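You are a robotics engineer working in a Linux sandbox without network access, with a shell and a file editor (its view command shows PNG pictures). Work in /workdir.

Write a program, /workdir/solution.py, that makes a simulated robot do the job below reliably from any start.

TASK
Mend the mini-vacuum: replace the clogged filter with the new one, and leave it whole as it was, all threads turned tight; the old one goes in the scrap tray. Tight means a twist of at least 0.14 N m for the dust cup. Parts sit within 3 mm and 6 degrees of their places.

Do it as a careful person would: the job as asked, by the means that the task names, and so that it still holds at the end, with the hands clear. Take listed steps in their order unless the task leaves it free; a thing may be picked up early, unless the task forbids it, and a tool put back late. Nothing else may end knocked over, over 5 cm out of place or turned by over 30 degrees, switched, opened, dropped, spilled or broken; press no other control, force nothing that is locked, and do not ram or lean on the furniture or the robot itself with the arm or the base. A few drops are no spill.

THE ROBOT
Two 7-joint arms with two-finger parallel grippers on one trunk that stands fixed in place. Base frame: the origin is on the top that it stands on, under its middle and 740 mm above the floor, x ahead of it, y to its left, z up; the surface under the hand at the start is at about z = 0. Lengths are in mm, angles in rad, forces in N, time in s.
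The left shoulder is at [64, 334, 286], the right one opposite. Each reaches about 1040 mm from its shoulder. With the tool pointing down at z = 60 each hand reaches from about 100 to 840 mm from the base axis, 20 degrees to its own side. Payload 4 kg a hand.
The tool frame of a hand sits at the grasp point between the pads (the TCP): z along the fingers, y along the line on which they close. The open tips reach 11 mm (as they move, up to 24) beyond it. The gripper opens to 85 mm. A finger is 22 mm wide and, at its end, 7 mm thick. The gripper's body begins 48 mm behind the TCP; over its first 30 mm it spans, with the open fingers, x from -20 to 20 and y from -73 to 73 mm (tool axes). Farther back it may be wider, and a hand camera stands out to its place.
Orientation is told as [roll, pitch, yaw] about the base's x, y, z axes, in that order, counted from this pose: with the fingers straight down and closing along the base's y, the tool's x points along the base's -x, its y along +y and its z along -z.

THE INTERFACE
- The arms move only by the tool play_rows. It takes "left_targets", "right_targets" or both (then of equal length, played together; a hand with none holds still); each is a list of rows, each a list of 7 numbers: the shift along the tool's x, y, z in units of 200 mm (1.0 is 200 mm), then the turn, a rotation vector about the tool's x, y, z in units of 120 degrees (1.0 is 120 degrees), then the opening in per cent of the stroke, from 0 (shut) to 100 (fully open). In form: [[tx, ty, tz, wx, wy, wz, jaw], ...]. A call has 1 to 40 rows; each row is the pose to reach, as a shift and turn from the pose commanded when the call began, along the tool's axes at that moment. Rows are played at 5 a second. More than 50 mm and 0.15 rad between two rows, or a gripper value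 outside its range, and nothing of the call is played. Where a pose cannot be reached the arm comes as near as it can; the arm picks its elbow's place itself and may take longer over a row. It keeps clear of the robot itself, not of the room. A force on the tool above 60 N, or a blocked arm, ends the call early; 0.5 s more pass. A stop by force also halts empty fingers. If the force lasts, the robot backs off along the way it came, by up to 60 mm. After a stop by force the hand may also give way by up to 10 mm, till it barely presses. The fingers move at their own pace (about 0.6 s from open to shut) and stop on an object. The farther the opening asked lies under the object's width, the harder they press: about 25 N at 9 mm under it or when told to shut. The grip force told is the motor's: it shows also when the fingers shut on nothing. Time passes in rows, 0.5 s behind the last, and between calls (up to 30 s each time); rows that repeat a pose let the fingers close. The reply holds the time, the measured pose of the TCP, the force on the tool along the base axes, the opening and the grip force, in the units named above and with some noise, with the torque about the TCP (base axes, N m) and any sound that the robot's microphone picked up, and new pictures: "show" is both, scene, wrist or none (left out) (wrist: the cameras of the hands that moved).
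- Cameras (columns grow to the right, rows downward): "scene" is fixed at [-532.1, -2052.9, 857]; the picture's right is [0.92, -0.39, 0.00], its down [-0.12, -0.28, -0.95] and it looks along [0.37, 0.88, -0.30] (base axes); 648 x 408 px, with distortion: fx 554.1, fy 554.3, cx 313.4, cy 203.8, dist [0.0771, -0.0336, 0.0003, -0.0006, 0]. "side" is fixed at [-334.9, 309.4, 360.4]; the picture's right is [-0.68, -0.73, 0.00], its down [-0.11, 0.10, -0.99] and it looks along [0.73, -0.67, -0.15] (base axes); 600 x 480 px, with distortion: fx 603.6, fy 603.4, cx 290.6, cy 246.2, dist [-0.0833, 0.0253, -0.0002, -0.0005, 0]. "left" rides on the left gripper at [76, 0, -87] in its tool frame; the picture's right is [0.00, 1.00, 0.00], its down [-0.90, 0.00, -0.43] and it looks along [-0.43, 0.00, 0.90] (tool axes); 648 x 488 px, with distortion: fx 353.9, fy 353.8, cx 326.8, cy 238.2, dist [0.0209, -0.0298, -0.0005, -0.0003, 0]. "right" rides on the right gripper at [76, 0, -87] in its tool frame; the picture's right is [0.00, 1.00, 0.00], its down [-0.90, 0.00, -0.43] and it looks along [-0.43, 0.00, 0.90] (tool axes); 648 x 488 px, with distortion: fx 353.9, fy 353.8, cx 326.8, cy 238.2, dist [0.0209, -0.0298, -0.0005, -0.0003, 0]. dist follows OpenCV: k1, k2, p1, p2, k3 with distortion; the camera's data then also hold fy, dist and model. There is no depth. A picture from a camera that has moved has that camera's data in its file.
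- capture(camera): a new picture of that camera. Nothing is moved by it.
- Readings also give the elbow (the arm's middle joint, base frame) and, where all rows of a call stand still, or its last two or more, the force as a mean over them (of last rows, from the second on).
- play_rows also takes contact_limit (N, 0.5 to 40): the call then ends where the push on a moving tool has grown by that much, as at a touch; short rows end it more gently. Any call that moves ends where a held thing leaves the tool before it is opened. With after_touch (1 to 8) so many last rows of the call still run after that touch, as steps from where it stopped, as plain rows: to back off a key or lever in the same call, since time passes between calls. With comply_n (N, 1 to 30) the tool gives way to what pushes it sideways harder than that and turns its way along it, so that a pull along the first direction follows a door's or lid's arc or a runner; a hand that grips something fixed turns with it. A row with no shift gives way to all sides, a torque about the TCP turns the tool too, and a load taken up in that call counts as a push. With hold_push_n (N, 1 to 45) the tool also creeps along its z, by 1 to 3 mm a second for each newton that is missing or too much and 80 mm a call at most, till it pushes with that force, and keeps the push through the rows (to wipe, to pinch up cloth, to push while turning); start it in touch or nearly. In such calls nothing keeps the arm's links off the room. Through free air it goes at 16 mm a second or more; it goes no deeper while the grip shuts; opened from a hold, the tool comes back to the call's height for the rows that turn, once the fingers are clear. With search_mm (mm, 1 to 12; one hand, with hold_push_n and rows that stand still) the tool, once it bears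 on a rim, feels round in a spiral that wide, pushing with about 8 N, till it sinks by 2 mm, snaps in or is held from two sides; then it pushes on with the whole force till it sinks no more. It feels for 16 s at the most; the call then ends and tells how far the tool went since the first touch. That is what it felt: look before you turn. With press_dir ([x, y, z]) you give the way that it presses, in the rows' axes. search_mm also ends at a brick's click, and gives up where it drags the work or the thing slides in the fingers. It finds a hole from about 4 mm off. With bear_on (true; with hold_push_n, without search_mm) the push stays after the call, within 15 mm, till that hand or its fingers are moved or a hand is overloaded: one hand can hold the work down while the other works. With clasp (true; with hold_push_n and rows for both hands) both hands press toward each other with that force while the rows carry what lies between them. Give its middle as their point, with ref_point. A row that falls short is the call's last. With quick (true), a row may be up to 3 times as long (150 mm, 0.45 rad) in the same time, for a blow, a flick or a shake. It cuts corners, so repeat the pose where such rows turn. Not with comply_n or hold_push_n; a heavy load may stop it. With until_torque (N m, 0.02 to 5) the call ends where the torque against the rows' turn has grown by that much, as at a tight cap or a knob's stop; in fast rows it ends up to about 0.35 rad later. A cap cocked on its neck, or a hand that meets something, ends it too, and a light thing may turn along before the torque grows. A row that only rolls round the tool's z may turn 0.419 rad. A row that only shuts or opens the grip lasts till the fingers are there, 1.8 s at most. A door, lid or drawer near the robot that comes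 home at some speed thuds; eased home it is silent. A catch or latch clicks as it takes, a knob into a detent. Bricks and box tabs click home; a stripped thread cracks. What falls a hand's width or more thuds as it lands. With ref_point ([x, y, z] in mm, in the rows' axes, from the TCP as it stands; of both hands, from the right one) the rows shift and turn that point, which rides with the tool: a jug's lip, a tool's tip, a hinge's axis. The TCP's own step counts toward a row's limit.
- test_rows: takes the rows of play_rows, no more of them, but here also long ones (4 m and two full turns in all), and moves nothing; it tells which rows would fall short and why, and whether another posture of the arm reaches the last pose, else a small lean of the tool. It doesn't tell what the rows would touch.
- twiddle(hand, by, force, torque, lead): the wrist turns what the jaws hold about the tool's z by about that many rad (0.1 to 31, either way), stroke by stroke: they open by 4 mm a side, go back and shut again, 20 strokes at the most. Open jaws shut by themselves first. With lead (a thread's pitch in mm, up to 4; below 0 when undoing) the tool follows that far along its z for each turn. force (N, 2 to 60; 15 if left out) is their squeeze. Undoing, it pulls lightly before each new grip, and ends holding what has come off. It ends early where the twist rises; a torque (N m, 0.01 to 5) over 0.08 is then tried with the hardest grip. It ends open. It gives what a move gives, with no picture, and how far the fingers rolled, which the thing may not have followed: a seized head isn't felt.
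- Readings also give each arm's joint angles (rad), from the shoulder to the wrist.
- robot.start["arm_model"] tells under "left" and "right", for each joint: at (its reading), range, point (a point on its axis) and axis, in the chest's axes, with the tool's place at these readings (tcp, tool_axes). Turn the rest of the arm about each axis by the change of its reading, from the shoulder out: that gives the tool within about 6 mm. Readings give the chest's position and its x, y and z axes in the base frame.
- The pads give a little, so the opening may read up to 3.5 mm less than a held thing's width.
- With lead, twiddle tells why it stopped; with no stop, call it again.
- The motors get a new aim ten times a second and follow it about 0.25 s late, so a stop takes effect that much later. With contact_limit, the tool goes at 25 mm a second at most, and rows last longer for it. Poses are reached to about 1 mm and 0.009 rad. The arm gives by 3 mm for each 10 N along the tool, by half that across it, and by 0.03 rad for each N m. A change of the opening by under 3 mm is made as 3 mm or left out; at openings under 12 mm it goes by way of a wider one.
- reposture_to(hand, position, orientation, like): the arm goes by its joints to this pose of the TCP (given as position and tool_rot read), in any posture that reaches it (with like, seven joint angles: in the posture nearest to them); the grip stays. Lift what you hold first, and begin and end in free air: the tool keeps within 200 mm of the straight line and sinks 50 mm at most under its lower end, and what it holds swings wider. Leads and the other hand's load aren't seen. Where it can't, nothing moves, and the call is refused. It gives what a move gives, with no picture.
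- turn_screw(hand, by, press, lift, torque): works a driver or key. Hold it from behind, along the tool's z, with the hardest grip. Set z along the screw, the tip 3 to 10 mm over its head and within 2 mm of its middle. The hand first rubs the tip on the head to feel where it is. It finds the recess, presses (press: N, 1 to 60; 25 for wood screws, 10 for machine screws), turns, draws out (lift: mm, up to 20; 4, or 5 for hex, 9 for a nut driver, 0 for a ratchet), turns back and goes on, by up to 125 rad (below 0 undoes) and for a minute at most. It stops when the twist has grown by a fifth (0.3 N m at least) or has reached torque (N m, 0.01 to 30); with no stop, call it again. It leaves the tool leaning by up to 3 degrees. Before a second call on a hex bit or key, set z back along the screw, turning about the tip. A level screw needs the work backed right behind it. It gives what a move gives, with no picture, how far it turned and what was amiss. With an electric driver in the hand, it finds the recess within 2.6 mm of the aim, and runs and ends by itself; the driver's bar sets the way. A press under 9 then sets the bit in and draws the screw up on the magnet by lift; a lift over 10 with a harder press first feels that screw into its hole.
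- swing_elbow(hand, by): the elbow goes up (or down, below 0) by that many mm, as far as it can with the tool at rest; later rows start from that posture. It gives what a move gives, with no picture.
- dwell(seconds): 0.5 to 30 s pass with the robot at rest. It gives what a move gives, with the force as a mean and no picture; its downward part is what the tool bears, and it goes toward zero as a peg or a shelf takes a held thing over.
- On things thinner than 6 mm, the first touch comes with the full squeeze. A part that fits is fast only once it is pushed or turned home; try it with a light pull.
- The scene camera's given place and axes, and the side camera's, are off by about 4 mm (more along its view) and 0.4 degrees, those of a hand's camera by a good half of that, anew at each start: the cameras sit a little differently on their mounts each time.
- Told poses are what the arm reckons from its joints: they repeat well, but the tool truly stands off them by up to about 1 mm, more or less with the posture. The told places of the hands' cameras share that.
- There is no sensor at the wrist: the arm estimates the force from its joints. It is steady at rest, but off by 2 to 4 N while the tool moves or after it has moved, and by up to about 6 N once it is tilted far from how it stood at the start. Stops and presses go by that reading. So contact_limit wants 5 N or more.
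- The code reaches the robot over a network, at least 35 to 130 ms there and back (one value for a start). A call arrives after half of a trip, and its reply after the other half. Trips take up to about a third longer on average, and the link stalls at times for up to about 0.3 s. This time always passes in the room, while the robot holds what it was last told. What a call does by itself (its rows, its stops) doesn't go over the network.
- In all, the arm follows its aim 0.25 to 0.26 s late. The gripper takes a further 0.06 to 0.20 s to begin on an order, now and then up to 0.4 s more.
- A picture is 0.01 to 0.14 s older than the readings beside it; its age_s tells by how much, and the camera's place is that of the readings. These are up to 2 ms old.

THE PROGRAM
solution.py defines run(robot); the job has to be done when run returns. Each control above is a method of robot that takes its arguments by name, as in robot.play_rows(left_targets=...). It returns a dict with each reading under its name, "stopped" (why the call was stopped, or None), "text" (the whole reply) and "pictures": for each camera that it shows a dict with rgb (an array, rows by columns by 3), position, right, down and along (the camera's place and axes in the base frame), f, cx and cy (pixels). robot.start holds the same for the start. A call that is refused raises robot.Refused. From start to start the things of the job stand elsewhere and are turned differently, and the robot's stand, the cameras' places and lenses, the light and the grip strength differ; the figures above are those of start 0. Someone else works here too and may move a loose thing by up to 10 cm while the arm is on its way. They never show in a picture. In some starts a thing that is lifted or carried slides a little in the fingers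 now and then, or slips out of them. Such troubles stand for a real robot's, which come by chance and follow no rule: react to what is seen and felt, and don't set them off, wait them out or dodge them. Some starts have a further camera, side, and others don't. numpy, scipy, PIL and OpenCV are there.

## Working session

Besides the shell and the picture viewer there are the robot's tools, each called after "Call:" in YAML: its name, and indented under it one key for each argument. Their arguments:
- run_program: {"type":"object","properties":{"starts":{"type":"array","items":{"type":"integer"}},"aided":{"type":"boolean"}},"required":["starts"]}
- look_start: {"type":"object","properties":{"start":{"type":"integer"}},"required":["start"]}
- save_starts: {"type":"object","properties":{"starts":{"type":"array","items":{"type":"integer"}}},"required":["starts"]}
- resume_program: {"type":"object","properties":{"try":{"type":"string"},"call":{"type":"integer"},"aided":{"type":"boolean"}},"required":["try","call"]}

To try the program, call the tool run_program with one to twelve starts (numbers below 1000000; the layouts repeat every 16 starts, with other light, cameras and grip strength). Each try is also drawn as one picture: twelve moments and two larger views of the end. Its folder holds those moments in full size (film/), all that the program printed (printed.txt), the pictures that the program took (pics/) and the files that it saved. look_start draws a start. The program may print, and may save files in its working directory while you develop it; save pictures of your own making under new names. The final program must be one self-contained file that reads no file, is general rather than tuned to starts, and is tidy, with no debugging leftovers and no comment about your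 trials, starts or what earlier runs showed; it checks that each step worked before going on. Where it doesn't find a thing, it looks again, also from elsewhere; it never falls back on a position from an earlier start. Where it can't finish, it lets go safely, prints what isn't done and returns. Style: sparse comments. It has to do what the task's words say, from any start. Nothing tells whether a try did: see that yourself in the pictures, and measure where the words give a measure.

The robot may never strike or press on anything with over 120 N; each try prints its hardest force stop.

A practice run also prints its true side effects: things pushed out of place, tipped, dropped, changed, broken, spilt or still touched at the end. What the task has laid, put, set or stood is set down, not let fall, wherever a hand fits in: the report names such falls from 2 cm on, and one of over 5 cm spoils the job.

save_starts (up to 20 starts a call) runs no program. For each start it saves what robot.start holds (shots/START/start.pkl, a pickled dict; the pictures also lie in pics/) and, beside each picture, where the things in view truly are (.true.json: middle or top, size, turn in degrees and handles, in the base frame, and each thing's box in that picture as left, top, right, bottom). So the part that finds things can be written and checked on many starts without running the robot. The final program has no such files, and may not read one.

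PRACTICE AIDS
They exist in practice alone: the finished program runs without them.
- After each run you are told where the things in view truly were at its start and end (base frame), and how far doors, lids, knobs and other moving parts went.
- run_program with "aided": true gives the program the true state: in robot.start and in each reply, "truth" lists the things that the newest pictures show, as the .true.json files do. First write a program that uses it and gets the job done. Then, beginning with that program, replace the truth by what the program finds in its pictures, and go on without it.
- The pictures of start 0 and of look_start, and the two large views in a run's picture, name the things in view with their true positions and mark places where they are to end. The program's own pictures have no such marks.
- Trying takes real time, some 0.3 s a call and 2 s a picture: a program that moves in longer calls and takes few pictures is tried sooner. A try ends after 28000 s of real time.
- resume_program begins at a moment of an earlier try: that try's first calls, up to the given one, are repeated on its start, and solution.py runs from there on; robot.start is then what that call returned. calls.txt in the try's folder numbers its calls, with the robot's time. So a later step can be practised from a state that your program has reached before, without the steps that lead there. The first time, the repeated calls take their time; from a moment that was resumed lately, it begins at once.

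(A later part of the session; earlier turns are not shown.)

Call:
run_program:
  starts: [653,654,655,656,657,658,659,660,661,662,663,664]

```text
start 653: the program ran to its end; ended at 410 s after 228 calls; force stops 0; side effects: none; picture: runs/062_start653/film.png
truly, at the start (base frame, mm): vacuum motor unit middle [280.0, -250.0, 69.0], turned -90.0 degrees; new filter middle [340.0, -195.0, 30.0], turned -22.0 degrees; dust cup middle [280.0, -250.0, 168.0], turned -90.0 degrees; crevice nozzle middle [280.0, -250.0, 227.0], turned -90.0 degrees; scrap top [411.0, -343.0, 4.0], turned -88.0 degrees; mophead leaflet middle [389.0, -710.0, 133.0], turned -90.0 degrees; blue spray head middle [360.0, -41.0, 56.0], turned -90.0 degrees; green spray head middle [435.0, -41.0, 56.0], turned -90.0 degrees; yellow spray head middle [285.0, -41.0, 56.0], turned -90.0 degrees; scrap tray middle [411.0, -343.0, 15.0], turned -88.0 degrees; light switch rocker middle [735.0, -700.0, 453.0], turned to 7.0 degrees (shut -7.0, open 7.0); peg board middle [360.0, -45.0, 26.0], turned -90.0 degrees; vacuum leaflet middle [597.0, -267.0, 133.0], turned -89.0 degrees
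truly, at the end (base frame, mm): vacuum motor unit middle [280.0, -250.0, 69.0], turned -90.0 degrees; new filter middle [280.0, -250.0, 140.0], turned -11.0 degrees; dust cup middle [280.0, -250.0, 168.0], turned -91.0 degrees; crevice nozzle middle [280.0, -250.0, 227.0], turned -91.0 degrees; clogged filter middle [411.0, -342.0, 34.0], turned -132.0 degrees; scrap top [411.0, -343.0, 4.0], turned -88.0 degrees; yellow spray head middle [285.0, -41.0, 56.0], turned -90.0 degrees; sprayer leaflet middle [619.0, 200.0, 133.0], turned -90.0 degrees; blue spray head middle [360.0, -41.0, 56.0], turned -90.0 degrees; dosing cup middle [205.0, -55.0, 28.0], turned -90.0 degrees; green spray head middle [435.0, -41.0, 56.0], turned -90.0 degrees; green screw collar middle [205.0, 20.0, 18.0], turned -90.0 degrees; peg board middle [360.0, -45.0, 26.0], turned -90.0 degrees; scrap tray middle [411.0, -343.0, 15.0], turned -88.0 degrees
truly, parts that move: light switch rocker turns from -7 (shut) to 7 (open) degrees: 7 at the start, 7 to 7 on the way, 7 at the end
calls 228 sim 410 real 774 cpu 37  Done:

start 654: the program ran to its end; ended at 418 s after 234 calls; force stops 0; side effects: none; picture: runs/062_start654/film.png
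truly, at the start (base frame, mm): vacuum motor unit middle [230.0, -200.0, 69.0], turned -90.0 degrees; new filter middle [102.0, -176.0, 30.0], turned -139.0 degrees; dust cup middle [230.0, -200.0, 168.0], turned -90.0 degrees; crevice nozzle middle [230.0, -200.0, 227.0], turned -90.0 degrees; scrap top [254.0, -326.0, 4.0], turned 166.0 degrees; green spray head middle [385.0, 9.0, 56.0], turned -90.0 degrees; light switch rocker middle [685.0, -650.0, 453.0], turned to 7.0 degrees (shut -7.0, open 7.0); blue spray head middle [310.0, 9.0, 56.0], turned -90.0 degrees; vacuum leaflet middle [558.0, -307.0, 133.0], turned -93.0 degrees; yellow spray head middle [235.0, 9.0, 56.0], turned -90.0 degrees; mophead leaflet middle [339.0, -660.0, 133.0], turned -90.0 degrees; peg board middle [310.0, 5.0, 26.0], turned -90.0 degrees; sprayer leaflet middle [569.0, 250.0, 133.0], turned -90.0 degrees; scrap tray middle [254.0, -326.0, 15.0], turned 166.0 degrees
truly, at the end (base frame, mm): vacuum motor unit middle [230.0, -201.0, 69.0], turned -90.0 degrees; new filter middle [230.0, -200.0, 140.0], turned -180.0 degrees; dust cup middle [230.0, -201.0, 168.0], turned -90.0 degrees; crevice nozzle middle [230.0, -201.0, 227.0], turned -90.0 degrees; clogged filter middle [255.0, -326.0, 34.0], turned -78.0 degrees; scrap top [254.0, -326.0, 4.0], turned 166.0 degrees; sprayer leaflet middle [569.0, 250.0, 133.0], turned -90.0 degrees; yellow spray head middle [235.0, 9.0, 56.0], turned -90.0 degrees; dosing cup middle [155.0, -5.0, 28.0], turned -90.0 degrees; blue spray head middle [310.0, 9.0, 56.0], turned -90.0 degrees; scrap tray middle [254.0, -326.0, 15.0], turned 166.0 degrees; green spray head middle [385.0, 9.0, 56.0], turned -90.0 degrees; green screw collar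 middle [155.0, 70.0, 18.0], turned -90.0 degrees; peg board middle [310.0, 5.0, 26.0], turned -90.0 degrees; swivel post middle [120.0, -450.0, 28.0], turned 0.0 degrees
truly, parts that move: light switch rocker turns from -7 (shut) to 7 (open) degrees: 7 at the start, 7 to 7 on the way, 7 at the end
calls 234 sim 418 real 833 cpu 35  Done:

start 655: the program ran to its end; ended at 425 s after 230 calls; force stops 0; side effects: none; picture: runs/062_start655/film.png
truly, at the start (base frame, mm): vacuum motor unit middle [280.0, -200.0, 69.0], turned -90.0 degrees; new filter middle [159.0, -286.0, 30.0], turned 150.0 degrees; dust cup middle [280.0, -200.0, 168.0], turned -90.0 degrees; crevice nozzle middle [280.0, -200.0, 227.0], turned -90.0 degrees; scrap top [376.0, -353.0, 4.0], turned -67.0 degrees; green spray head middle [435.0, 9.0, 56.0], turned -90.0 degrees; blue spray head middle [360.0, 9.0, 56.0], turned -90.0 degrees; yellow spray head middle [285.0, 9.0, 56.0], turned -90.0 degrees; peg board middle [360.0, 5.0, 26.0], turned -90.0 degrees; vacuum leaflet middle [608.0, -228.0, 133.0], turned -90.0 degrees; mophead leaflet middle [389.0, -660.0, 133.0], turned -90.0 degrees; scrap tray middle [376.0, -353.0, 15.0], turned -67.0 degrees; sprayer leaflet middle [619.0, 250.0, 133.0], turned -90.0 degrees
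truly, at the end (base frame, mm): vacuum motor unit middle [281.0, -200.0, 69.0], turned -90.0 degrees; new filter middle [280.0, -200.0, 140.0], turned -168.0 degrees; dust cup middle [281.0, -200.0, 168.0], turned -89.0 degrees; crevice nozzle middle [281.0, -200.0, 227.0], turned -89.0 degrees; clogged filter middle [376.0, -353.0, 34.0], turned -120.0 degrees; scrap top [376.0, -353.0, 4.0], turned -67.0 degrees; yellow spray head middle [285.0, 9.0, 56.0], turned -90.0 degrees; sprayer leaflet middle [619.0, 250.0, 133.0], turned -90.0 degrees; dosing cup middle [205.0, -5.0, 28.0], turned -90.0 degrees; blue spray head middle [360.0, 9.0, 56.0], turned -90.0 degrees; green spray head middle [435.0, 9.0, 56.0], turned -90.0 degrees; green screw collar middle [205.0, 70.0, 18.0], turned -90.0 degrees; peg board middle [360.0, 5.0, 26.0], turned -90.0 degrees; scrap tray middle [376.0, -353.0, 15.0], turned -67.0 degrees
calls 230 sim 425 real 801 cpu 36  Done:

start 656: the program ran to its end; ended at 419 s after 226 calls; force stops 0; side effects: none; picture: runs/062_start656/film.png
truly, at the start (base frame, mm): vacuum motor unit middle [230.0, -200.0, 69.0], turned -90.0 degrees; new filter middle [144.0, -363.0, 30.0], turned -21.0 degrees; dust cup middle [230.0, -200.0, 168.0], turned -90.0 degrees; crevice nozzle middle [230.0, -200.0, 227.0], turned -90.0 degrees; scrap top [274.0, -344.0, 4.0], turned -104.0 degrees; mophead leaflet middle [339.0, -660.0, 133.0], turned -90.0 degrees; green spray head middle [385.0, 9.0, 56.0], turned -90.0 degrees; light switch rocker middle [685.0, -650.0, 453.0], turned to 7.0 degrees (shut -7.0, open 7.0); blue spray head middle [310.0, 9.0, 56.0], turned -90.0 degrees; vacuum leaflet middle [563.0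, -239.0, 133.0], turned -90.0 degrees; yellow spray head middle [235.0, 9.0, 56.0], turned -90.0 degrees; peg board middle [310.0, 5.0, 26.0], turned -90.0 degrees; scrap tray middle [274.0, -344.0, 15.0], turned -104.0 degrees; swivel post middle [120.0, -450.0, 28.0], turned 0.0 degrees; sprayer leaflet middle [569.0, 250.0, 133.0], turned -90.0 degrees
truly, at the end (base frame, mm): vacuum motor unit middle [230.0, -201.0, 69.0], turned -84.0 degrees; new filter middle [229.0, -201.0, 140.0], turned 39.0 degrees; dust cup middle [230.0, -201.0, 168.0], turned -96.0 degrees; crevice nozzle middle [230.0, -201.0, 227.0], turned -96.0 degrees; clogged filter middle [276.0, -343.0, 34.0], turned -138.0 degrees; scrap top [274.0, -344.0, 4.0], turned -104.0 degrees; sprayer leaflet middle [569.0, 250.0, 133.0], turned -90.0 degrees; yellow spray head middle [235.0, 9.0, 56.0], turned -90.0 degrees; dosing cup middle [155.0, -5.0, 28.0], turned -90.0 degrees; blue spray head middle [310.0, 9.0, 56.0], turned -90.0 degrees; scrap tray middle [274.0, -344.0, 15.0], turned -104.0 degrees; green spray head middle [385.0, 9.0, 56.0], turned -90.0 degrees; green screw collar middle [155.0, 70.0, 18.0], turned -90.0 degrees; peg board middle [310.0, 5.0, 26.0], turned -90.0 degrees; swivel post middle [120.0, -450.0, 28.0], turned 0.0 degrees
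truly, parts that move: light switch rocker turns from -7 (shut) to 7 (open) degrees: 7 at the start, 7 to 7 on the way, 7 at the end
calls 226 sim 419 real 805 cpu 35  Done:

start 657: the program ran to its end; ended at 416 s after 229 calls; force stops 0; side effects: none; picture: runs/062_start657/film.png
truly, at the start (base frame, mm): vacuum motor unit middle [280.0, -200.0, 69.0], turned -90.0 degrees; new filter middle [310.0, -81.0, 30.0], turned -118.0 degrees; dust cup middle [280.0, -200.0, 168.0], turned -90.0 degrees; crevice nozzle middle [280.0, -200.0, 227.0], turned -90.0 degrees; scrap top [249.0, -329.0, 4.0], turned -89.0 degrees; blue spray head middle [360.0, 9.0, 56.0], turned -90.0 degrees; mophead leaflet middle [389.0, -660.0, 133.0], turned -90.0 degrees; green spray head middle [435.0, 9.0, 56.0], turned -90.0 degrees; yellow spray head middle [285.0, 9.0, 56.0], turned -90.0 degrees; peg board middle [360.0, 5.0, 26.0], turned -90.0 degrees
truly, at the end (base frame, mm): vacuum motor unit middle [280.0, -199.0, 69.0], turned -91.0 degrees; new filter middle [280.0, -199.0, 140.0], turned -179.0 degrees; dust cup middle [280.0, -199.0, 168.0], turned -88.0 degrees; crevice nozzle middle [280.0, -199.0, 227.0], turned -88.0 degrees; clogged filter middle [249.0, -326.0, 34.0], turned -96.0 degrees; scrap top [249.0, -329.0, 4.0], turned -89.0 degrees; sprayer leaflet middle [619.0, 250.0, 133.0], turned -90.0 degrees; yellow spray head middle [285.0, 9.0, 56.0], turned -90.0 degrees; dosing cup middle [205.0, -5.0, 28.0], turned -90.0 degrees; blue spray head middle [360.0, 9.0, 56.0], turned -90.0 degrees; scrap tray middle [249.0, -329.0, 15.0], turned -89.0 degrees; green spray head middle [435.0, 9.0, 56.0], turned -90.0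 degrees; green screw collar middle [205.0, 70.0, 18.0], turned -90.0 degrees; peg board middle [360.0, 5.0, 26.0], turned -90.0 degrees
calls 229 sim 416 real 764 cpu 37  Done:

start 658: the program ran to its end; ended at 413 s after 228 calls; force stops 0; side effects: none; picture: runs/062_start658/film.png
truly, at the start (base frame, mm): vacuum motor unit middle [230.0, -200.0, 69.0], turned -90.0 degrees; new filter middle [188.0, -134.0, 30.0], turned 31.0 degrees; dust cup middle [230.0, -200.0, 168.0], turned -90.0 degrees; crevice nozzle middle [230.0, -200.0, 227.0], turned -90.0 degrees; scrap top [229.0, -348.0, 4.0], turned -94.0 degrees; green spray head middle [385.0, 9.0, 56.0], turned -90.0 degrees; blue spray head middle [310.0, 9.0, 56.0], turned -90.0 degrees; mophead leaflet middle [339.0, -660.0, 133.0], turned -90.0 degrees; yellow spray head middle [235.0, 9.0, 56.0], turned -90.0 degrees; vacuum leaflet middle [560.0, -232.0, 133.0], turned -90.0 degrees; peg board middle [310.0, 5.0, 26.0], turned -90.0 degrees
truly, at the end (base frame, mm): vacuum motor unit middle [230.0, -199.0, 69.0], turned -91.0 degrees; new filter middle [230.0, -199.0, 140.0], turned -30.0 degrees; dust cup middle [230.0, -199.0, 168.0], turned -92.0 degrees; crevice nozzle middle [230.0, -199.0, 227.0], turned -92.0 degrees; clogged filter middle [231.0, -346.0, 34.0], turned -143.0 degrees; scrap top [229.0, -348.0, 4.0], turned -94.0 degrees; sprayer leaflet middle [569.0, 250.0, 133.0], turned -90.0 degrees; yellow spray head middle [235.0, 9.0, 56.0], turned -90.0 degrees; dosing cup middle [155.0, -5.0, 28.0], turned -90.0 degrees; blue spray head middle [310.0, 9.0, 56.0], turned -90.0 degrees; scrap tray middle [229.0, -348.0, 15.0], turned -94.0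 degrees; green spray head middle [385.0, 9.0, 56.0], turned -90.0 degrees; green screw collar middle [155.0, 70.0, 18.0], turned -90.0 degrees; peg board middle [310.0, 5.0, 26.0], turned -90.0 degrees; swivel post middle [120.0, -450.0, 28.0], turned 0.0 degrees
calls 228 sim 412 real 762 cpu 33  Done:

start 659: the program ran to its end; ended at 431 s after 231 calls; force stops 0; side effects: none; picture: runs/062_start659/film.png
truly, at the start (base frame, mm): vacuum motor unit middle [230.0, -200.0, 69.0], turned -90.0 degrees; new filter middle [155.0, -143.0, 30.0], turned 159.0 degrees; dust cup middle [230.0, -200.0, 168.0], turned -90.0 degrees; crevice nozzle middle [230.0, -200.0, 227.0], turned -90.0 degrees; scrap top [279.0, -344.0, 4.0], turned -59.0 degrees; light switch rocker middle [685.0, -650.0, 453.0], turned to 7.0 degrees (shut -7.0, open 7.0); green spray head middle [385.0, 9.0, 56.0], turned -90.0 degrees; blue spray head middle [310.0, 9.0, 56.0], turned -90.0 degrees; vacuum leaflet middle [556.0, -226.0, 133.0], turned -92.0 degrees; yellow spray head middle [235.0, 9.0, 56.0], turned -90.0 degrees; mophead leaflet middle [339.0, -660.0, 133.0], turned -90.0 degrees; peg board middle [310.0, 5.0, 26.0], turned -90.0 degrees; sprayer leaflet middle [569.0, 250.0, 133.0], turned -90.0 degrees; scrap tray middle [279.0, -344.0, 15.0], turned -59.0 degrees
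truly, at the end (base frame, mm): vacuum motor unit middle [231.0, -201.0, 69.0], turned -89.0 degrees; new filter middle [231.0, -201.0, 140.0], turned 82.0 degrees; dust cup middle [231.0, -201.0, 168.0], turned -89.0 degrees; crevice nozzle middle [231.0, -201.0, 227.0], turned -89.0 degrees; clogged filter middle [280.0, -344.0, 34.0], turned -119.0 degrees; scrap top [279.0, -344.0, 4.0], turned -59.0 degrees; sprayer leaflet middle [569.0, 250.0, 133.0], turned -90.0 degrees; yellow spray head middle [235.0, 9.0, 56.0], turned -90.0 degrees; dosing cup middle [155.0, -5.0, 28.0], turned -90.0 degrees; blue spray head middle [310.0, 9.0, 56.0], turned -90.0 degrees; scrap tray middle [279.0, -344.0, 15.0], turned -59.0 degrees; green spray head middle [385.0, 9.0, 56.0], turned -90.0 degrees; green screw collar middle [155.0, 70.0, 18.0], turned -90.0 degrees; peg board middle [310.0, 5.0, 26.0], turned -90.0 degrees; swivel post middle [120.0, -450.0, 28.0], turned 0.0 degrees
truly, parts that move: light switch rocker turns from -7 (shut) to 7 (open) degrees: 7 at the start, 7 to 7 on the way, 7 at the end
calls 231 sim 431 real 833 cpu 33  Done:

start 660: the program ran to its end; ended at 402 s after 227 calls; force stops 0; side effects: none; picture: runs/062_start660/film.png
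truly, at the start (base frame, mm): vacuum motor unit middle [280.0, -200.0, 69.0], turned -90.0 degrees; new filter middle [184.0, -147.0, 30.0], turned 19.0 degrees; dust cup middle [280.0, -200.0, 168.0], turned -90.0 degrees; crevice nozzle middle [280.0, -200.0, 227.0], turned -90.0 degrees; scrap top [229.0, -332.0, 4.0], turned -114.0 degrees; green spray head middle [435.0, 9.0, 56.0], turned -90.0 degrees; blue spray head middle [360.0, 9.0, 56.0], turned -90.0 degrees; mophead leaflet middle [389.0, -660.0, 133.0], turned -90.0 degrees; vacuum leaflet middle [585.0, -197.0, 133.0], turned -93.0 degrees; yellow spray head middle [285.0, 9.0, 56.0], turned -90.0 degrees; peg board middle [360.0, 5.0, 26.0], turned -90.0 degrees; swivel post middle [170.0, -450.0, 28.0], turned 0.0 degrees; scrap tray middle [229.0, -332.0, 15.0], turned -114.0 degrees; light switch rocker middle [735.0, -650.0, 453.0], turned to 7.0 degrees (shut -7.0, open 7.0); dosing cup middle [205.0, -5.0, 28.0], turned -90.0 degrees; mop frame middle [140.0, -645.0, 24.0], turned -90.0 degrees
truly, at the end (base frame, mm): vacuum motor unit middle [280.0, -200.0, 69.0], turned -91.0 degrees; new filter middle [281.0, -200.0, 140.0], turned -46.0 degrees; dust cup middle [280.0, -200.0, 168.0], turned -90.0 degrees; crevice nozzle middle [280.0, -200.0, 227.0], turned -90.0 degrees; clogged filter middle [231.0, -333.0, 34.0], turned -133.0 degrees; scrap top [229.0, -332.0, 4.0], turned -114.0 degrees; yellow spray head middle [285.0, 9.0, 56.0], turned -90.0 degrees; sprayer leaflet middle [619.0, 250.0, 133.0], turned -90.0 degrees; dosing cup middle [205.0, -5.0, 28.0], turned -90.0 degrees; blue spray head middle [360.0, 9.0, 56.0], turned -90.0 degrees; scrap tray middle [229.0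, -332.0, 15.0], turned -114.0 degrees; green spray head middle [435.0, 9.0, 56.0], turned -90.0 degrees; green screw collar middle [205.0, 70.0, 18.0], turned -90.0 degrees; peg board middle [360.0, 5.0, 26.0], turned -90.0 degrees
truly, parts that move: light switch rocker turns from -7 (shut) to 7 (open) degrees: 7 at the start, 7 to 7 on the way, 7 at the end
calls 227 sim 402 real 758 cpu 34  Done:

start 661: the program ran to its end; ended at 414 s after 230 calls; force stops 0; side effects: none; picture: runs/062_start661/film.png
truly, at the start (base frame, mm): vacuum motor unit middle [280.0, -200.0, 69.0], turned -90.0 degrees; new filter middle [165.0, -236.0, 30.0], turned -57.0 degrees; dust cup middle [280.0, -200.0, 168.0], turned -90.0 degrees; crevice nozzle middle [280.0, -200.0, 227.0], turned -90.0 degrees; scrap top [377.0, -364.0, 4.0], turned -87.0 degrees; mophead leaflet middle [389.0, -660.0, 133.0], turned -90.0 degrees; scrap tray middle [377.0, -364.0, 15.0], turned -87.0 degrees; blue spray head middle [360.0, 9.0, 56.0], turned -90.0 degrees; vacuum leaflet middle [599.0, -290.0, 133.0], turned -90.0 degrees; green spray head middle [435.0, 9.0, 56.0], turned -90.0 degrees; yellow spray head middle [285.0, 9.0, 56.0], turned -90.0 degrees; swivel post middle [170.0, -450.0, 28.0], turned 0.0 degrees; peg board middle [360.0, 5.0, 26.0], turned -90.0 degrees
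truly, at the end (base frame, mm): vacuum motor unit middle [280.0, -201.0, 69.0], turned -90.0 degrees; new filter middle [279.0, -201.0, 140.0], turned -121.0 degrees; dust cup middle [280.0, -201.0, 168.0], turned -87.0 degrees; crevice nozzle middle [280.0, -201.0, 227.0], turned -87.0 degrees; clogged filter middle [377.0, -363.0, 34.0], turned -84.0 degrees; scrap top [377.0, -364.0, 4.0], turned -87.0 degrees; yellow spray head middle [285.0, 9.0, 56.0], turned -90.0 degrees; sprayer leaflet middle [619.0, 250.0, 133.0], turned -90.0 degrees; dosing cup middle [205.0, -5.0, 28.0], turned -90.0 degrees; blue spray head middle [360.0, 9.0, 56.0], turned -90.0 degrees; green spray head middle [435.0, 9.0, 56.0], turned -90.0 degrees; green screw collar middle [205.0, 70.0, 18.0], turned -90.0 degrees; peg board middle [360.0, 5.0, 26.0], turned -90.0 degrees
calls 230 sim 414 real 757 cpu 33  Done:

start 662: the program ran to its end; ended at 401 s after 225 calls; force stops 0; side effects: none; picture: runs/062_start662/film.png
truly, at the start (base frame, mm): vacuum motor unit middle [330.0, -200.0, 69.0], turned -90.0 degrees; new filter middle [188.0, -392.0, 30.0], turned 53.0 degrees; dust cup middle [330.0, -200.0, 168.0], turned -90.0 degrees; crevice nozzle middle [330.0, -200.0, 227.0], turned -90.0 degrees; scrap top [330.0, -357.0, 4.0], turned -95.0 degrees; yellow spray head middle [335.0, 9.0, 56.0], turned -90.0 degrees; blue spray head middle [410.0, 9.0, 56.0], turned -90.0 degrees; green spray head middle [485.0, 9.0, 56.0], turned -90.0 degrees; dosing cup middle [255.0, -5.0, 28.0], turned -90.0 degrees; scrap tray middle [330.0, -357.0, 15.0], turned -95.0 degrees; mophead leaflet middle [439.0, -660.0, 133.0], turned -90.0 degrees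; swivel post middle [220.0, -450.0, 28.0], turned 0.0 degrees; peg board middle [410.0, 5.0, 26.0], turned -90.0 degrees
truly, at the end (base frame, mm): vacuum motor unit middle [329.0, -199.0, 69.0], turned -92.0 degrees; new filter middle [329.0, -199.0, 140.0], turned 160.0 degrees; dust cup middle [329.0, -199.0, 168.0], turned -92.0 degrees; crevice nozzle middle [329.0, -199.0, 227.0], turned -92.0 degrees; clogged filter middle [331.0, -358.0, 34.0], turned -145.0 degrees; scrap top [330.0, -357.0, 4.0], turned -95.0 degrees; yellow spray head middle [335.0, 9.0, 56.0], turned -90.0 degrees; sprayer leaflet middle [669.0, 250.0, 133.0], turned -90.0 degrees; dosing cup middle [255.0, -5.0, 28.0], turned -90.0 degrees; blue spray head middle [410.0, 9.0, 56.0], turned -90.0 degrees; green spray head middle [485.0, 9.0, 56.0], turned -90.0 degrees; scrap tray middle [330.0, -357.0, 15.0], turned -95.0 degrees; green screw collar middle [255.0, 70.0, 18.0], turned -90.0 degrees; peg board middle [410.0, 5.0, 26.0], turned -90.0 degrees
calls 225 sim 401 real 764 cpu 34  Done:

start 663: the program ran to its end; ended at 496 s after 258 calls; force stops 0; side effects: none; picture: runs/062_start663/film.png
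truly, at the start (base frame, mm): vacuum motor unit middle [280.0, -300.0, 69.0], turned -90.0 degrees; new filter middle [140.0, -341.0, 30.0], turned -48.0 degrees; dust cup middle [280.0, -300.0, 168.0], turned -90.0 degrees; crevice nozzle middle [280.0, -300.0, 227.0], turned -90.0 degrees; scrap top [269.0, -428.0, 4.0], turned 15.0 degrees; scrap tray middle [269.0, -428.0, 15.0], turned 15.0 degrees; mophead leaflet middle [389.0, -760.0, 133.0], turned -90.0 degrees; swivel post middle [170.0, -550.0, 28.0], turned 0.0 degrees; blue spray head middle [360.0, -91.0, 56.0], turned -90.0 degrees; green spray head middle [435.0, -91.0, 56.0], turned -90.0 degrees; yellow spray head middle [285.0, -91.0, 56.0], turned -90.0 degrees; vacuum leaflet middle [609.0, -313.0, 133.0], turned -90.0 degrees; cloth gripper middle [90.0, -550.0, 8.0], turned -90.0 degrees; peg board middle [360.0, -95.0, 26.0], turned -90.0 degrees
truly, at the end (base frame, mm): vacuum motor unit middle [279.0, -300.0, 69.0], turned -87.0 degrees; new filter middle [279.0, -300.0, 140.0], turned -24.0 degrees; dust cup middle [279.0, -300.0, 168.0], turned 101.0 degrees; crevice nozzle middle [279.0, -300.0, 227.0], turned 101.0 degrees; clogged filter middle [269.0, -429.0, 34.0], turned -146.0 degrees; scrap top [269.0, -429.0, 4.0], turned 15.0 degrees; yellow spray head middle [285.0, -91.0, 56.0], turned -90.0 degrees; sprayer leaflet middle [619.0, 150.0, 133.0], turned -90.0 degrees; blue spray head middle [360.0, -91.0, 56.0], turned -90.0 degrees; dosing cup middle [205.0, -105.0, 28.0], turned -90.0 degrees; green spray head middle [435.0, -91.0, 56.0], turned -90.0 degrees; scrap tray middle [269.0, -429.0, 15.0], turned 15.0 degrees; green screw collar middle [205.0, -30.0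, 18.0], turned -90.0 degrees; peg board middle [360.0, -95.0, 26.0], turned -90.0 degrees; yellow bottle middle [450.0, 360.0, 61.0], turned -90.0 degrees
calls 258 sim 496 real 896 cpu 55  the dust cup slipped out of the fingers. | Done:

start 664: the program ran to its end; ended at 402 s after 227 calls; force stops 0; side effects: none; picture: runs/062_start664/film.png
truly, at the start (base frame, mm): vacuum motor unit middle [230.0, -200.0, 69.0], turned -90.0 degrees; new filter middle [335.0, -217.0, 30.0], turned 131.0 degrees; dust cup middle [230.0, -200.0, 168.0], turned -90.0 degrees; crevice nozzle middle [230.0, -200.0, 227.0], turned -90.0 degrees; scrap top [249.0, -347.0, 4.0], turned -158.0 degrees; mophead leaflet middle [339.0, -660.0, 133.0], turned -90.0 degrees; light switch rocker middle [685.0, -650.0, 453.0], turned to 7.0 degrees (shut -7.0, open 7.0); green spray head middle [385.0, 9.0, 56.0], turned -90.0 degrees; blue spray head middle [310.0, 9.0, 56.0], turned -90.0 degrees; scrap tray middle [249.0, -347.0, 15.0], turned -158.0 degrees; yellow spray head middle [235.0, 9.0, 56.0], turned -90.0 degrees; swivel post middle [120.0, -450.0, 28.0], turned 0.0 degrees; vacuum leaflet middle [561.0, -213.0, 133.0], turned -90.0 degrees; peg board middle [310.0, 5.0, 26.0], turned -90.0 degrees
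truly, at the end (base frame, mm): vacuum motor unit middle [230.0, -200.0, 69.0], turned -94.0 degrees; new filter middle [229.0, -199.0, 140.0], turned 153.0 degrees; dust cup middle [230.0, -200.0, 168.0], turned -94.0 degrees; crevice nozzle middle [230.0, -200.0, 227.0], turned -94.0 degrees; clogged filter middle [249.0, -343.0, 34.0], turned -103.0 degrees; scrap top [249.0, -347.0, 4.0], turned -158.0 degrees; sprayer leaflet middle [569.0, 250.0, 133.0], turned -90.0 degrees; yellow spray head middle [235.0, 9.0, 56.0], turned -90.0 degrees; dosing cup middle [155.0, -5.0, 28.0], turned -90.0 degrees; blue spray head middle [310.0, 9.0, 56.0], turned -90.0 degrees; scrap tray middle [249.0, -347.0, 15.0], turned -158.0 degrees; green spray head middle [385.0, 9.0, 56.0], turned -90.0 degrees; green screw collar middle [155.0, 70.0, 18.0], turned -90.0 degrees; peg board middle [310.0, 5.0, 26.0], turned -90.0 degrees
truly, parts that move: light switch rocker turns from -7 (shut) to 7 (open) degrees: 7 at the start, 7 to 7 on the way, 7 at the end
calls 227 sim 402 real 738 cpu 34  Done:
```

View /workdir/runs/062_start663/film.png

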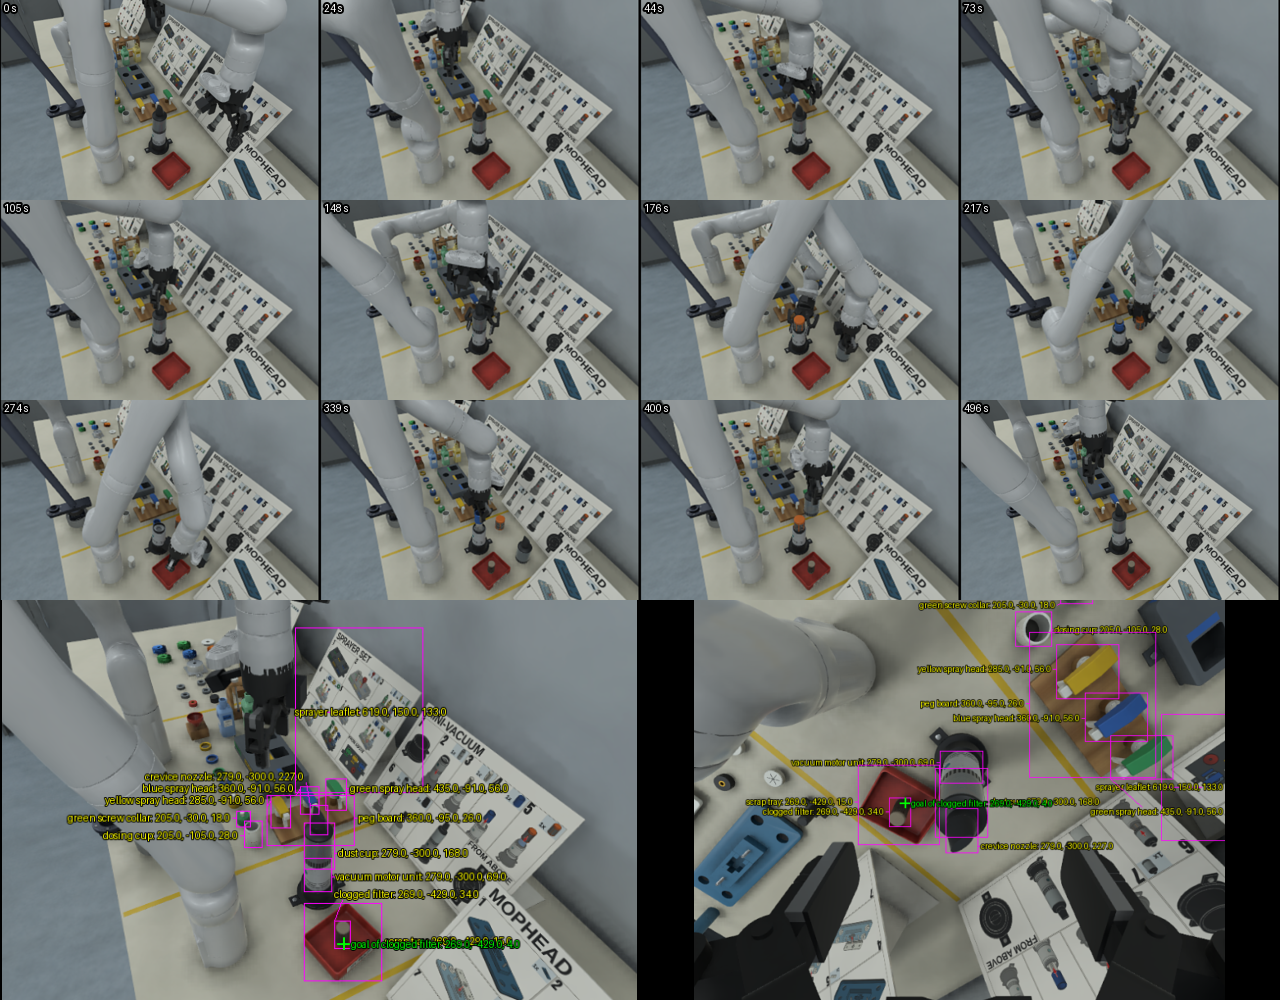

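```bash
cd /workdir; grep -n "twiddle\|twist " runs/062_start6*/log.txt | cut -c1-330 | head -50
```

```text
runs/062_start653/log.txt:35:37 t70 R  grip<twist p[279.7 -250.1 206.8] r[-0.01 0.00 -0.10] F[-0.5 0.2 -0.5] o68.3 ff0.1 q7 2.7
runs/062_start653/log.txt:37:39 t80 R  grip<twist p[279.1 -250.5 206.9] r[0.00 -0.00 0.79] F[1.3 -0.5 1.2] o55.8 ff40.9 q7 -2.7
runs/062_start653/log.txt:39:   twist 590 -> 590
runs/062_start653/log.txt:245:206 t359 R  grip<twist p[279.1 -250.2 204.6] r[0.00 0.01 0.79] F[0.8 1.7 1.4] o68.3 ff0.1 q7 -2.7
runs/062_start653/log.txt:247:208 t367 R  grip<twist p[279.8 -250.0 204.9] r[-0.00 0.00 -1.13] F[-1.4 0.3 1.7] o55.8 ff40.6 q7 1.7
runs/062_start653/log.txt:249:   twist -495 -> -495
runs/062_start653/log.txt:251:210 t386 R twiddle screw_on<close_up p[279.4 -250.2 202.0] r[0.00 -0.00 2.03] F[0.9 1.6 -0.5] o68.7 ff0.0 q7 -1.4 fingers rolled: 0.541 strokes: 2 stopped: the twist at the wrist rose to the torque asked for
runs/062_start654/log.txt:40:44 t90 R  grip<twist p[230.5 -199.8 206.6] r[0.01 0.00 0.21] F[1.6 -0.8 -1.0] o67.9 ff0.0 q7 2.8
runs/062_start654/log.txt:42:46 t99 R  grip<twist p[230.8 -199.5 206.8] r[0.01 -0.01 1.09] F[1.4 1.8 -0.1] o55.9 ff27.9 q7 -2.6
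runs/062_start654/log.txt:44:   twist 590 -> 590
runs/062_start654/log.txt:250:212 t368 R  grip<twist p[230.4 -200.3 204.1] r[-0.00 0.00 1.09] F[1.0 1.7 0.6] o67.9 ff0.1 q7 -2.6
runs/062_start654/log.txt:252:214 t376 R  grip<twist p[230.9 -201.6 204.1] r[0.00 -0.00 -0.85] F[1.6 0.5 -1.5] o55.7 ff27.6 q7 1.7
runs/062_start654/log.txt:254:   twist -495 -> -495
runs/062_start654/log.txt:256:216 t395 R twiddle screw_on<close_up p[229.9 -200.3 201.6] r[0.00 0.00 2.30] F[0.5 1.0 1.1] o70.1 ff0.0 q7 -1.4 fingers rolled: 0.559 strokes: 2 stopped: the twist at the wrist rose to the torque asked for
runs/062_start655/log.txt:36:38 t74 R  grip<twist p[279.6 -200.5 207.6] r[-0.00 -0.00 0.09] F[-0.2 -1.6 -0.9] o68.5 ff0.1 q7 2.7
runs/062_start655/log.txt:38:40 t83 R  grip<twist p[279.4 -200.3 207.2] r[-0.00 0.00 0.97] F[-1.7 -0.6 0.4] o56.1 ff39.5 q7 -2.7
runs/062_start655/log.txt:40:   twist 590 -> 590
runs/062_start655/log.txt:247:208 t373 R  grip<twist p[279.2 -200.8 204.4] r[0.00 0.00 0.98] F[-0.4 0.0 0.4] o68.0 ff0.1 q7 -2.7
runs/062_start655/log.txt:249:210 t381 R  grip<twist p[279.5 -200.6 204.3] r[0.00 0.00 -0.98] F[-0.5 -0.5 2.1] o56.1 ff39.5 q7 1.6
runs/062_start655/log.txt:251:   twist -495 -> -495
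runs/062_start655/log.txt:253:212 t400 R twiddle screw_on<close_up p[279.7 -200.8 201.7] r[-0.00 0.00 2.20] F[-0.1 -1.1 0.6] o69.3 ff0.0 q7 -1.5 fingers rolled: 0.559 strokes: 2 stopped: the twist at the wrist rose to the torque asked for
runs/062_start656/log.txt:35:37 t71 R  grip<twist p[230.4 -200.7 206.8] r[0.00 -0.00 0.20] F[-0.7 1.8 0.9] o68.0 ff0.0 q7 2.7
runs/062_start656/log.txt:37:39 t81 R  grip<twist p[230.4 -200.4 207.3] r[0.00 0.00 1.09] F[0.6 1.8 1.6] o56.0 ff38.8 q7 -2.6
runs/062_start656/log.txt:39:   twist 590 -> 590
runs/062_start656/log.txt:244:204 t368 R  grip<twist p[227.8 -201.9 205.0] r[0.00 0.00 1.10] F[1.9 1.1 2.9] o68.4 ff0.0 q7 -2.6
runs/062_start656/log.txt:246:206 t376 R  grip<twist p[228.6 -199.6 205.1] r[0.00 0.00 -0.83] F[0.2 2.0 2.4] o55.2 ff39.0 q7 1.7
runs/062_start656/log.txt:248:   twist -495 -> -495
runs/062_start656/log.txt:250:208 t396 R twiddle screw_on<close_up p[230.2 -201.3 202.7] r[0.00 0.00 2.35] F[0.1 2.1 2.4] o68.8 ff0.1 q7 -1.3 fingers rolled: 0.559 strokes: 2 stopped: the twist at the wrist rose to the torque asked for
runs/062_start657/log.txt:37:40 t80 R  grip<twist p[279.8 -200.3 206.8] r[-0.00 -0.00 0.10] F[0.8 -0.2 -1.0] o67.9 ff0.2 q7 2.7
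runs/062_start657/log.txt:39:42 t90 R  grip<twist p[279.4 -199.9 207.2] r[-0.00 -0.00 0.97] F[1.5 -0.6 -0.3] o55.9 ff23.5 q7 -2.7
runs/062_start657/log.txt:41:   twist 590 -> 590
runs/062_start657/log.txt:246:207 t365 R  grip<twist p[279.3 -199.3 204.5] r[0.00 -0.01 0.97] F[1.0 0.3 0.6] o68.4 ff0.0 q7 -2.7
runs/062_start657/log.txt:248:209 t372 R  grip<twist p[279.3 -199.6 204.4] r[0.00 0.00 -0.97] F[0.1 -1.8 0.7] o55.9 ff23.4 q7 1.6
runs/062_start657/log.txt:250:   twist -495 -> -495
runs/062_start657/log.txt:252:211 t393 R twiddle screw_on<close_up p[279.5 -199.5 201.6] r[0.00 0.00 2.20] F[0.4 0.6 0.2] o69.6 ff0.1 q7 -1.5 fingers rolled: 0.541 strokes: 2 stopped: the twist at the wrist rose to the torque asked for
runs/062_start658/log.txt:37:40 t86 R  grip<twist p[229.9 -200.2 207.0] r[0.00 0.00 0.21] F[1.2 1.6 0.0] o68.1 ff0.0 q7 2.7
runs/062_start658/log.txt:39:42 t95 R  grip<twist p[230.3 -200.4 206.9] r[0.00 0.00 1.10] F[2.9 0.1 0.0] o55.9 ff41.4 q7 -2.6
runs/062_start658/log.txt:41:   twist 590 -> 590
runs/062_start658/log.txt:245:206 t361 R  grip<twist p[230.5 -199.1 204.9] r[0.00 0.00 1.09] F[-1.4 2.0 1.2] o68.5 ff0.0 q7 -2.7
runs/062_start658/log.txt:247:208 t369 R  grip<twist p[230.6 -198.9 205.3] r[0.00 -0.01 -0.84] F[0.5 0.0 -0.4] o55.5 ff41.7 q7 1.6
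runs/062_start658/log.txt:249:   twist -495 -> -495
runs/062_start658/log.txt:251:210 t389 R twiddle screw_on<close_up p[230.0 -198.9 202.4] r[-0.00 0.01 2.35] F[0.4 1.7 2.2] o68.8 ff0.0 q7 -1.4 fingers rolled: 0.541 strokes: 2 stopped: the twist at the wrist rose to the torque asked for
runs/062_start659/log.txt:37:40 t84 R  grip<twist p[230.2 -200.5 207.3] r[0.00 0.00 0.21] F[0.1 0.1 0.2] o68.0 ff0.1 q7 2.7
runs/062_start659/log.txt:39:42 t94 R  grip<twist p[230.4 -200.6 207.2] r[0.00 0.00 1.09] F[-0.9 0.2 0.6] o56.0 ff24.9 q7 -2.7
runs/062_start659/log.txt:41:   twist 590 -> 590
runs/062_start659/log.txt:249:209 t379 R  grip<twist p[231.2 -200.2 204.1] r[0.00 -0.00 1.09] F[0.1 -1.1 0.3] o68.0 ff0.1 q7 -2.6
runs/062_start659/log.txt:251:211 t387 R  grip<twist p[231.4 -201.5 204.2] r[0.00 -0.00 -0.85] F[1.0 -0.4 0.2] o55.7 ff25.0 q7 1.7
runs/062_start659/log.txt:253:   twist -495 -> -495
runs/062_start659/log.txt:255:213 t408 R twiddle screw_on<close_up p[230.8 -200.3 201.5] r[-0.01 0.00 2.25] F[-0.2 -1.8 -0.4] o70.0 ff0.1 q7 -1.5 fingers rolled: 0.716 strokes: 2 stopped: the twist at the wrist rose to the torque asked for
runs/062_start660/log.txt:36:38 t70 R  grip<twist p[279.8 -200.3 206.7] r[0.00 -0.00 0.09] F[0.7 -0.8 -0.1] o68.5 ff0.1 q7 2.7
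```

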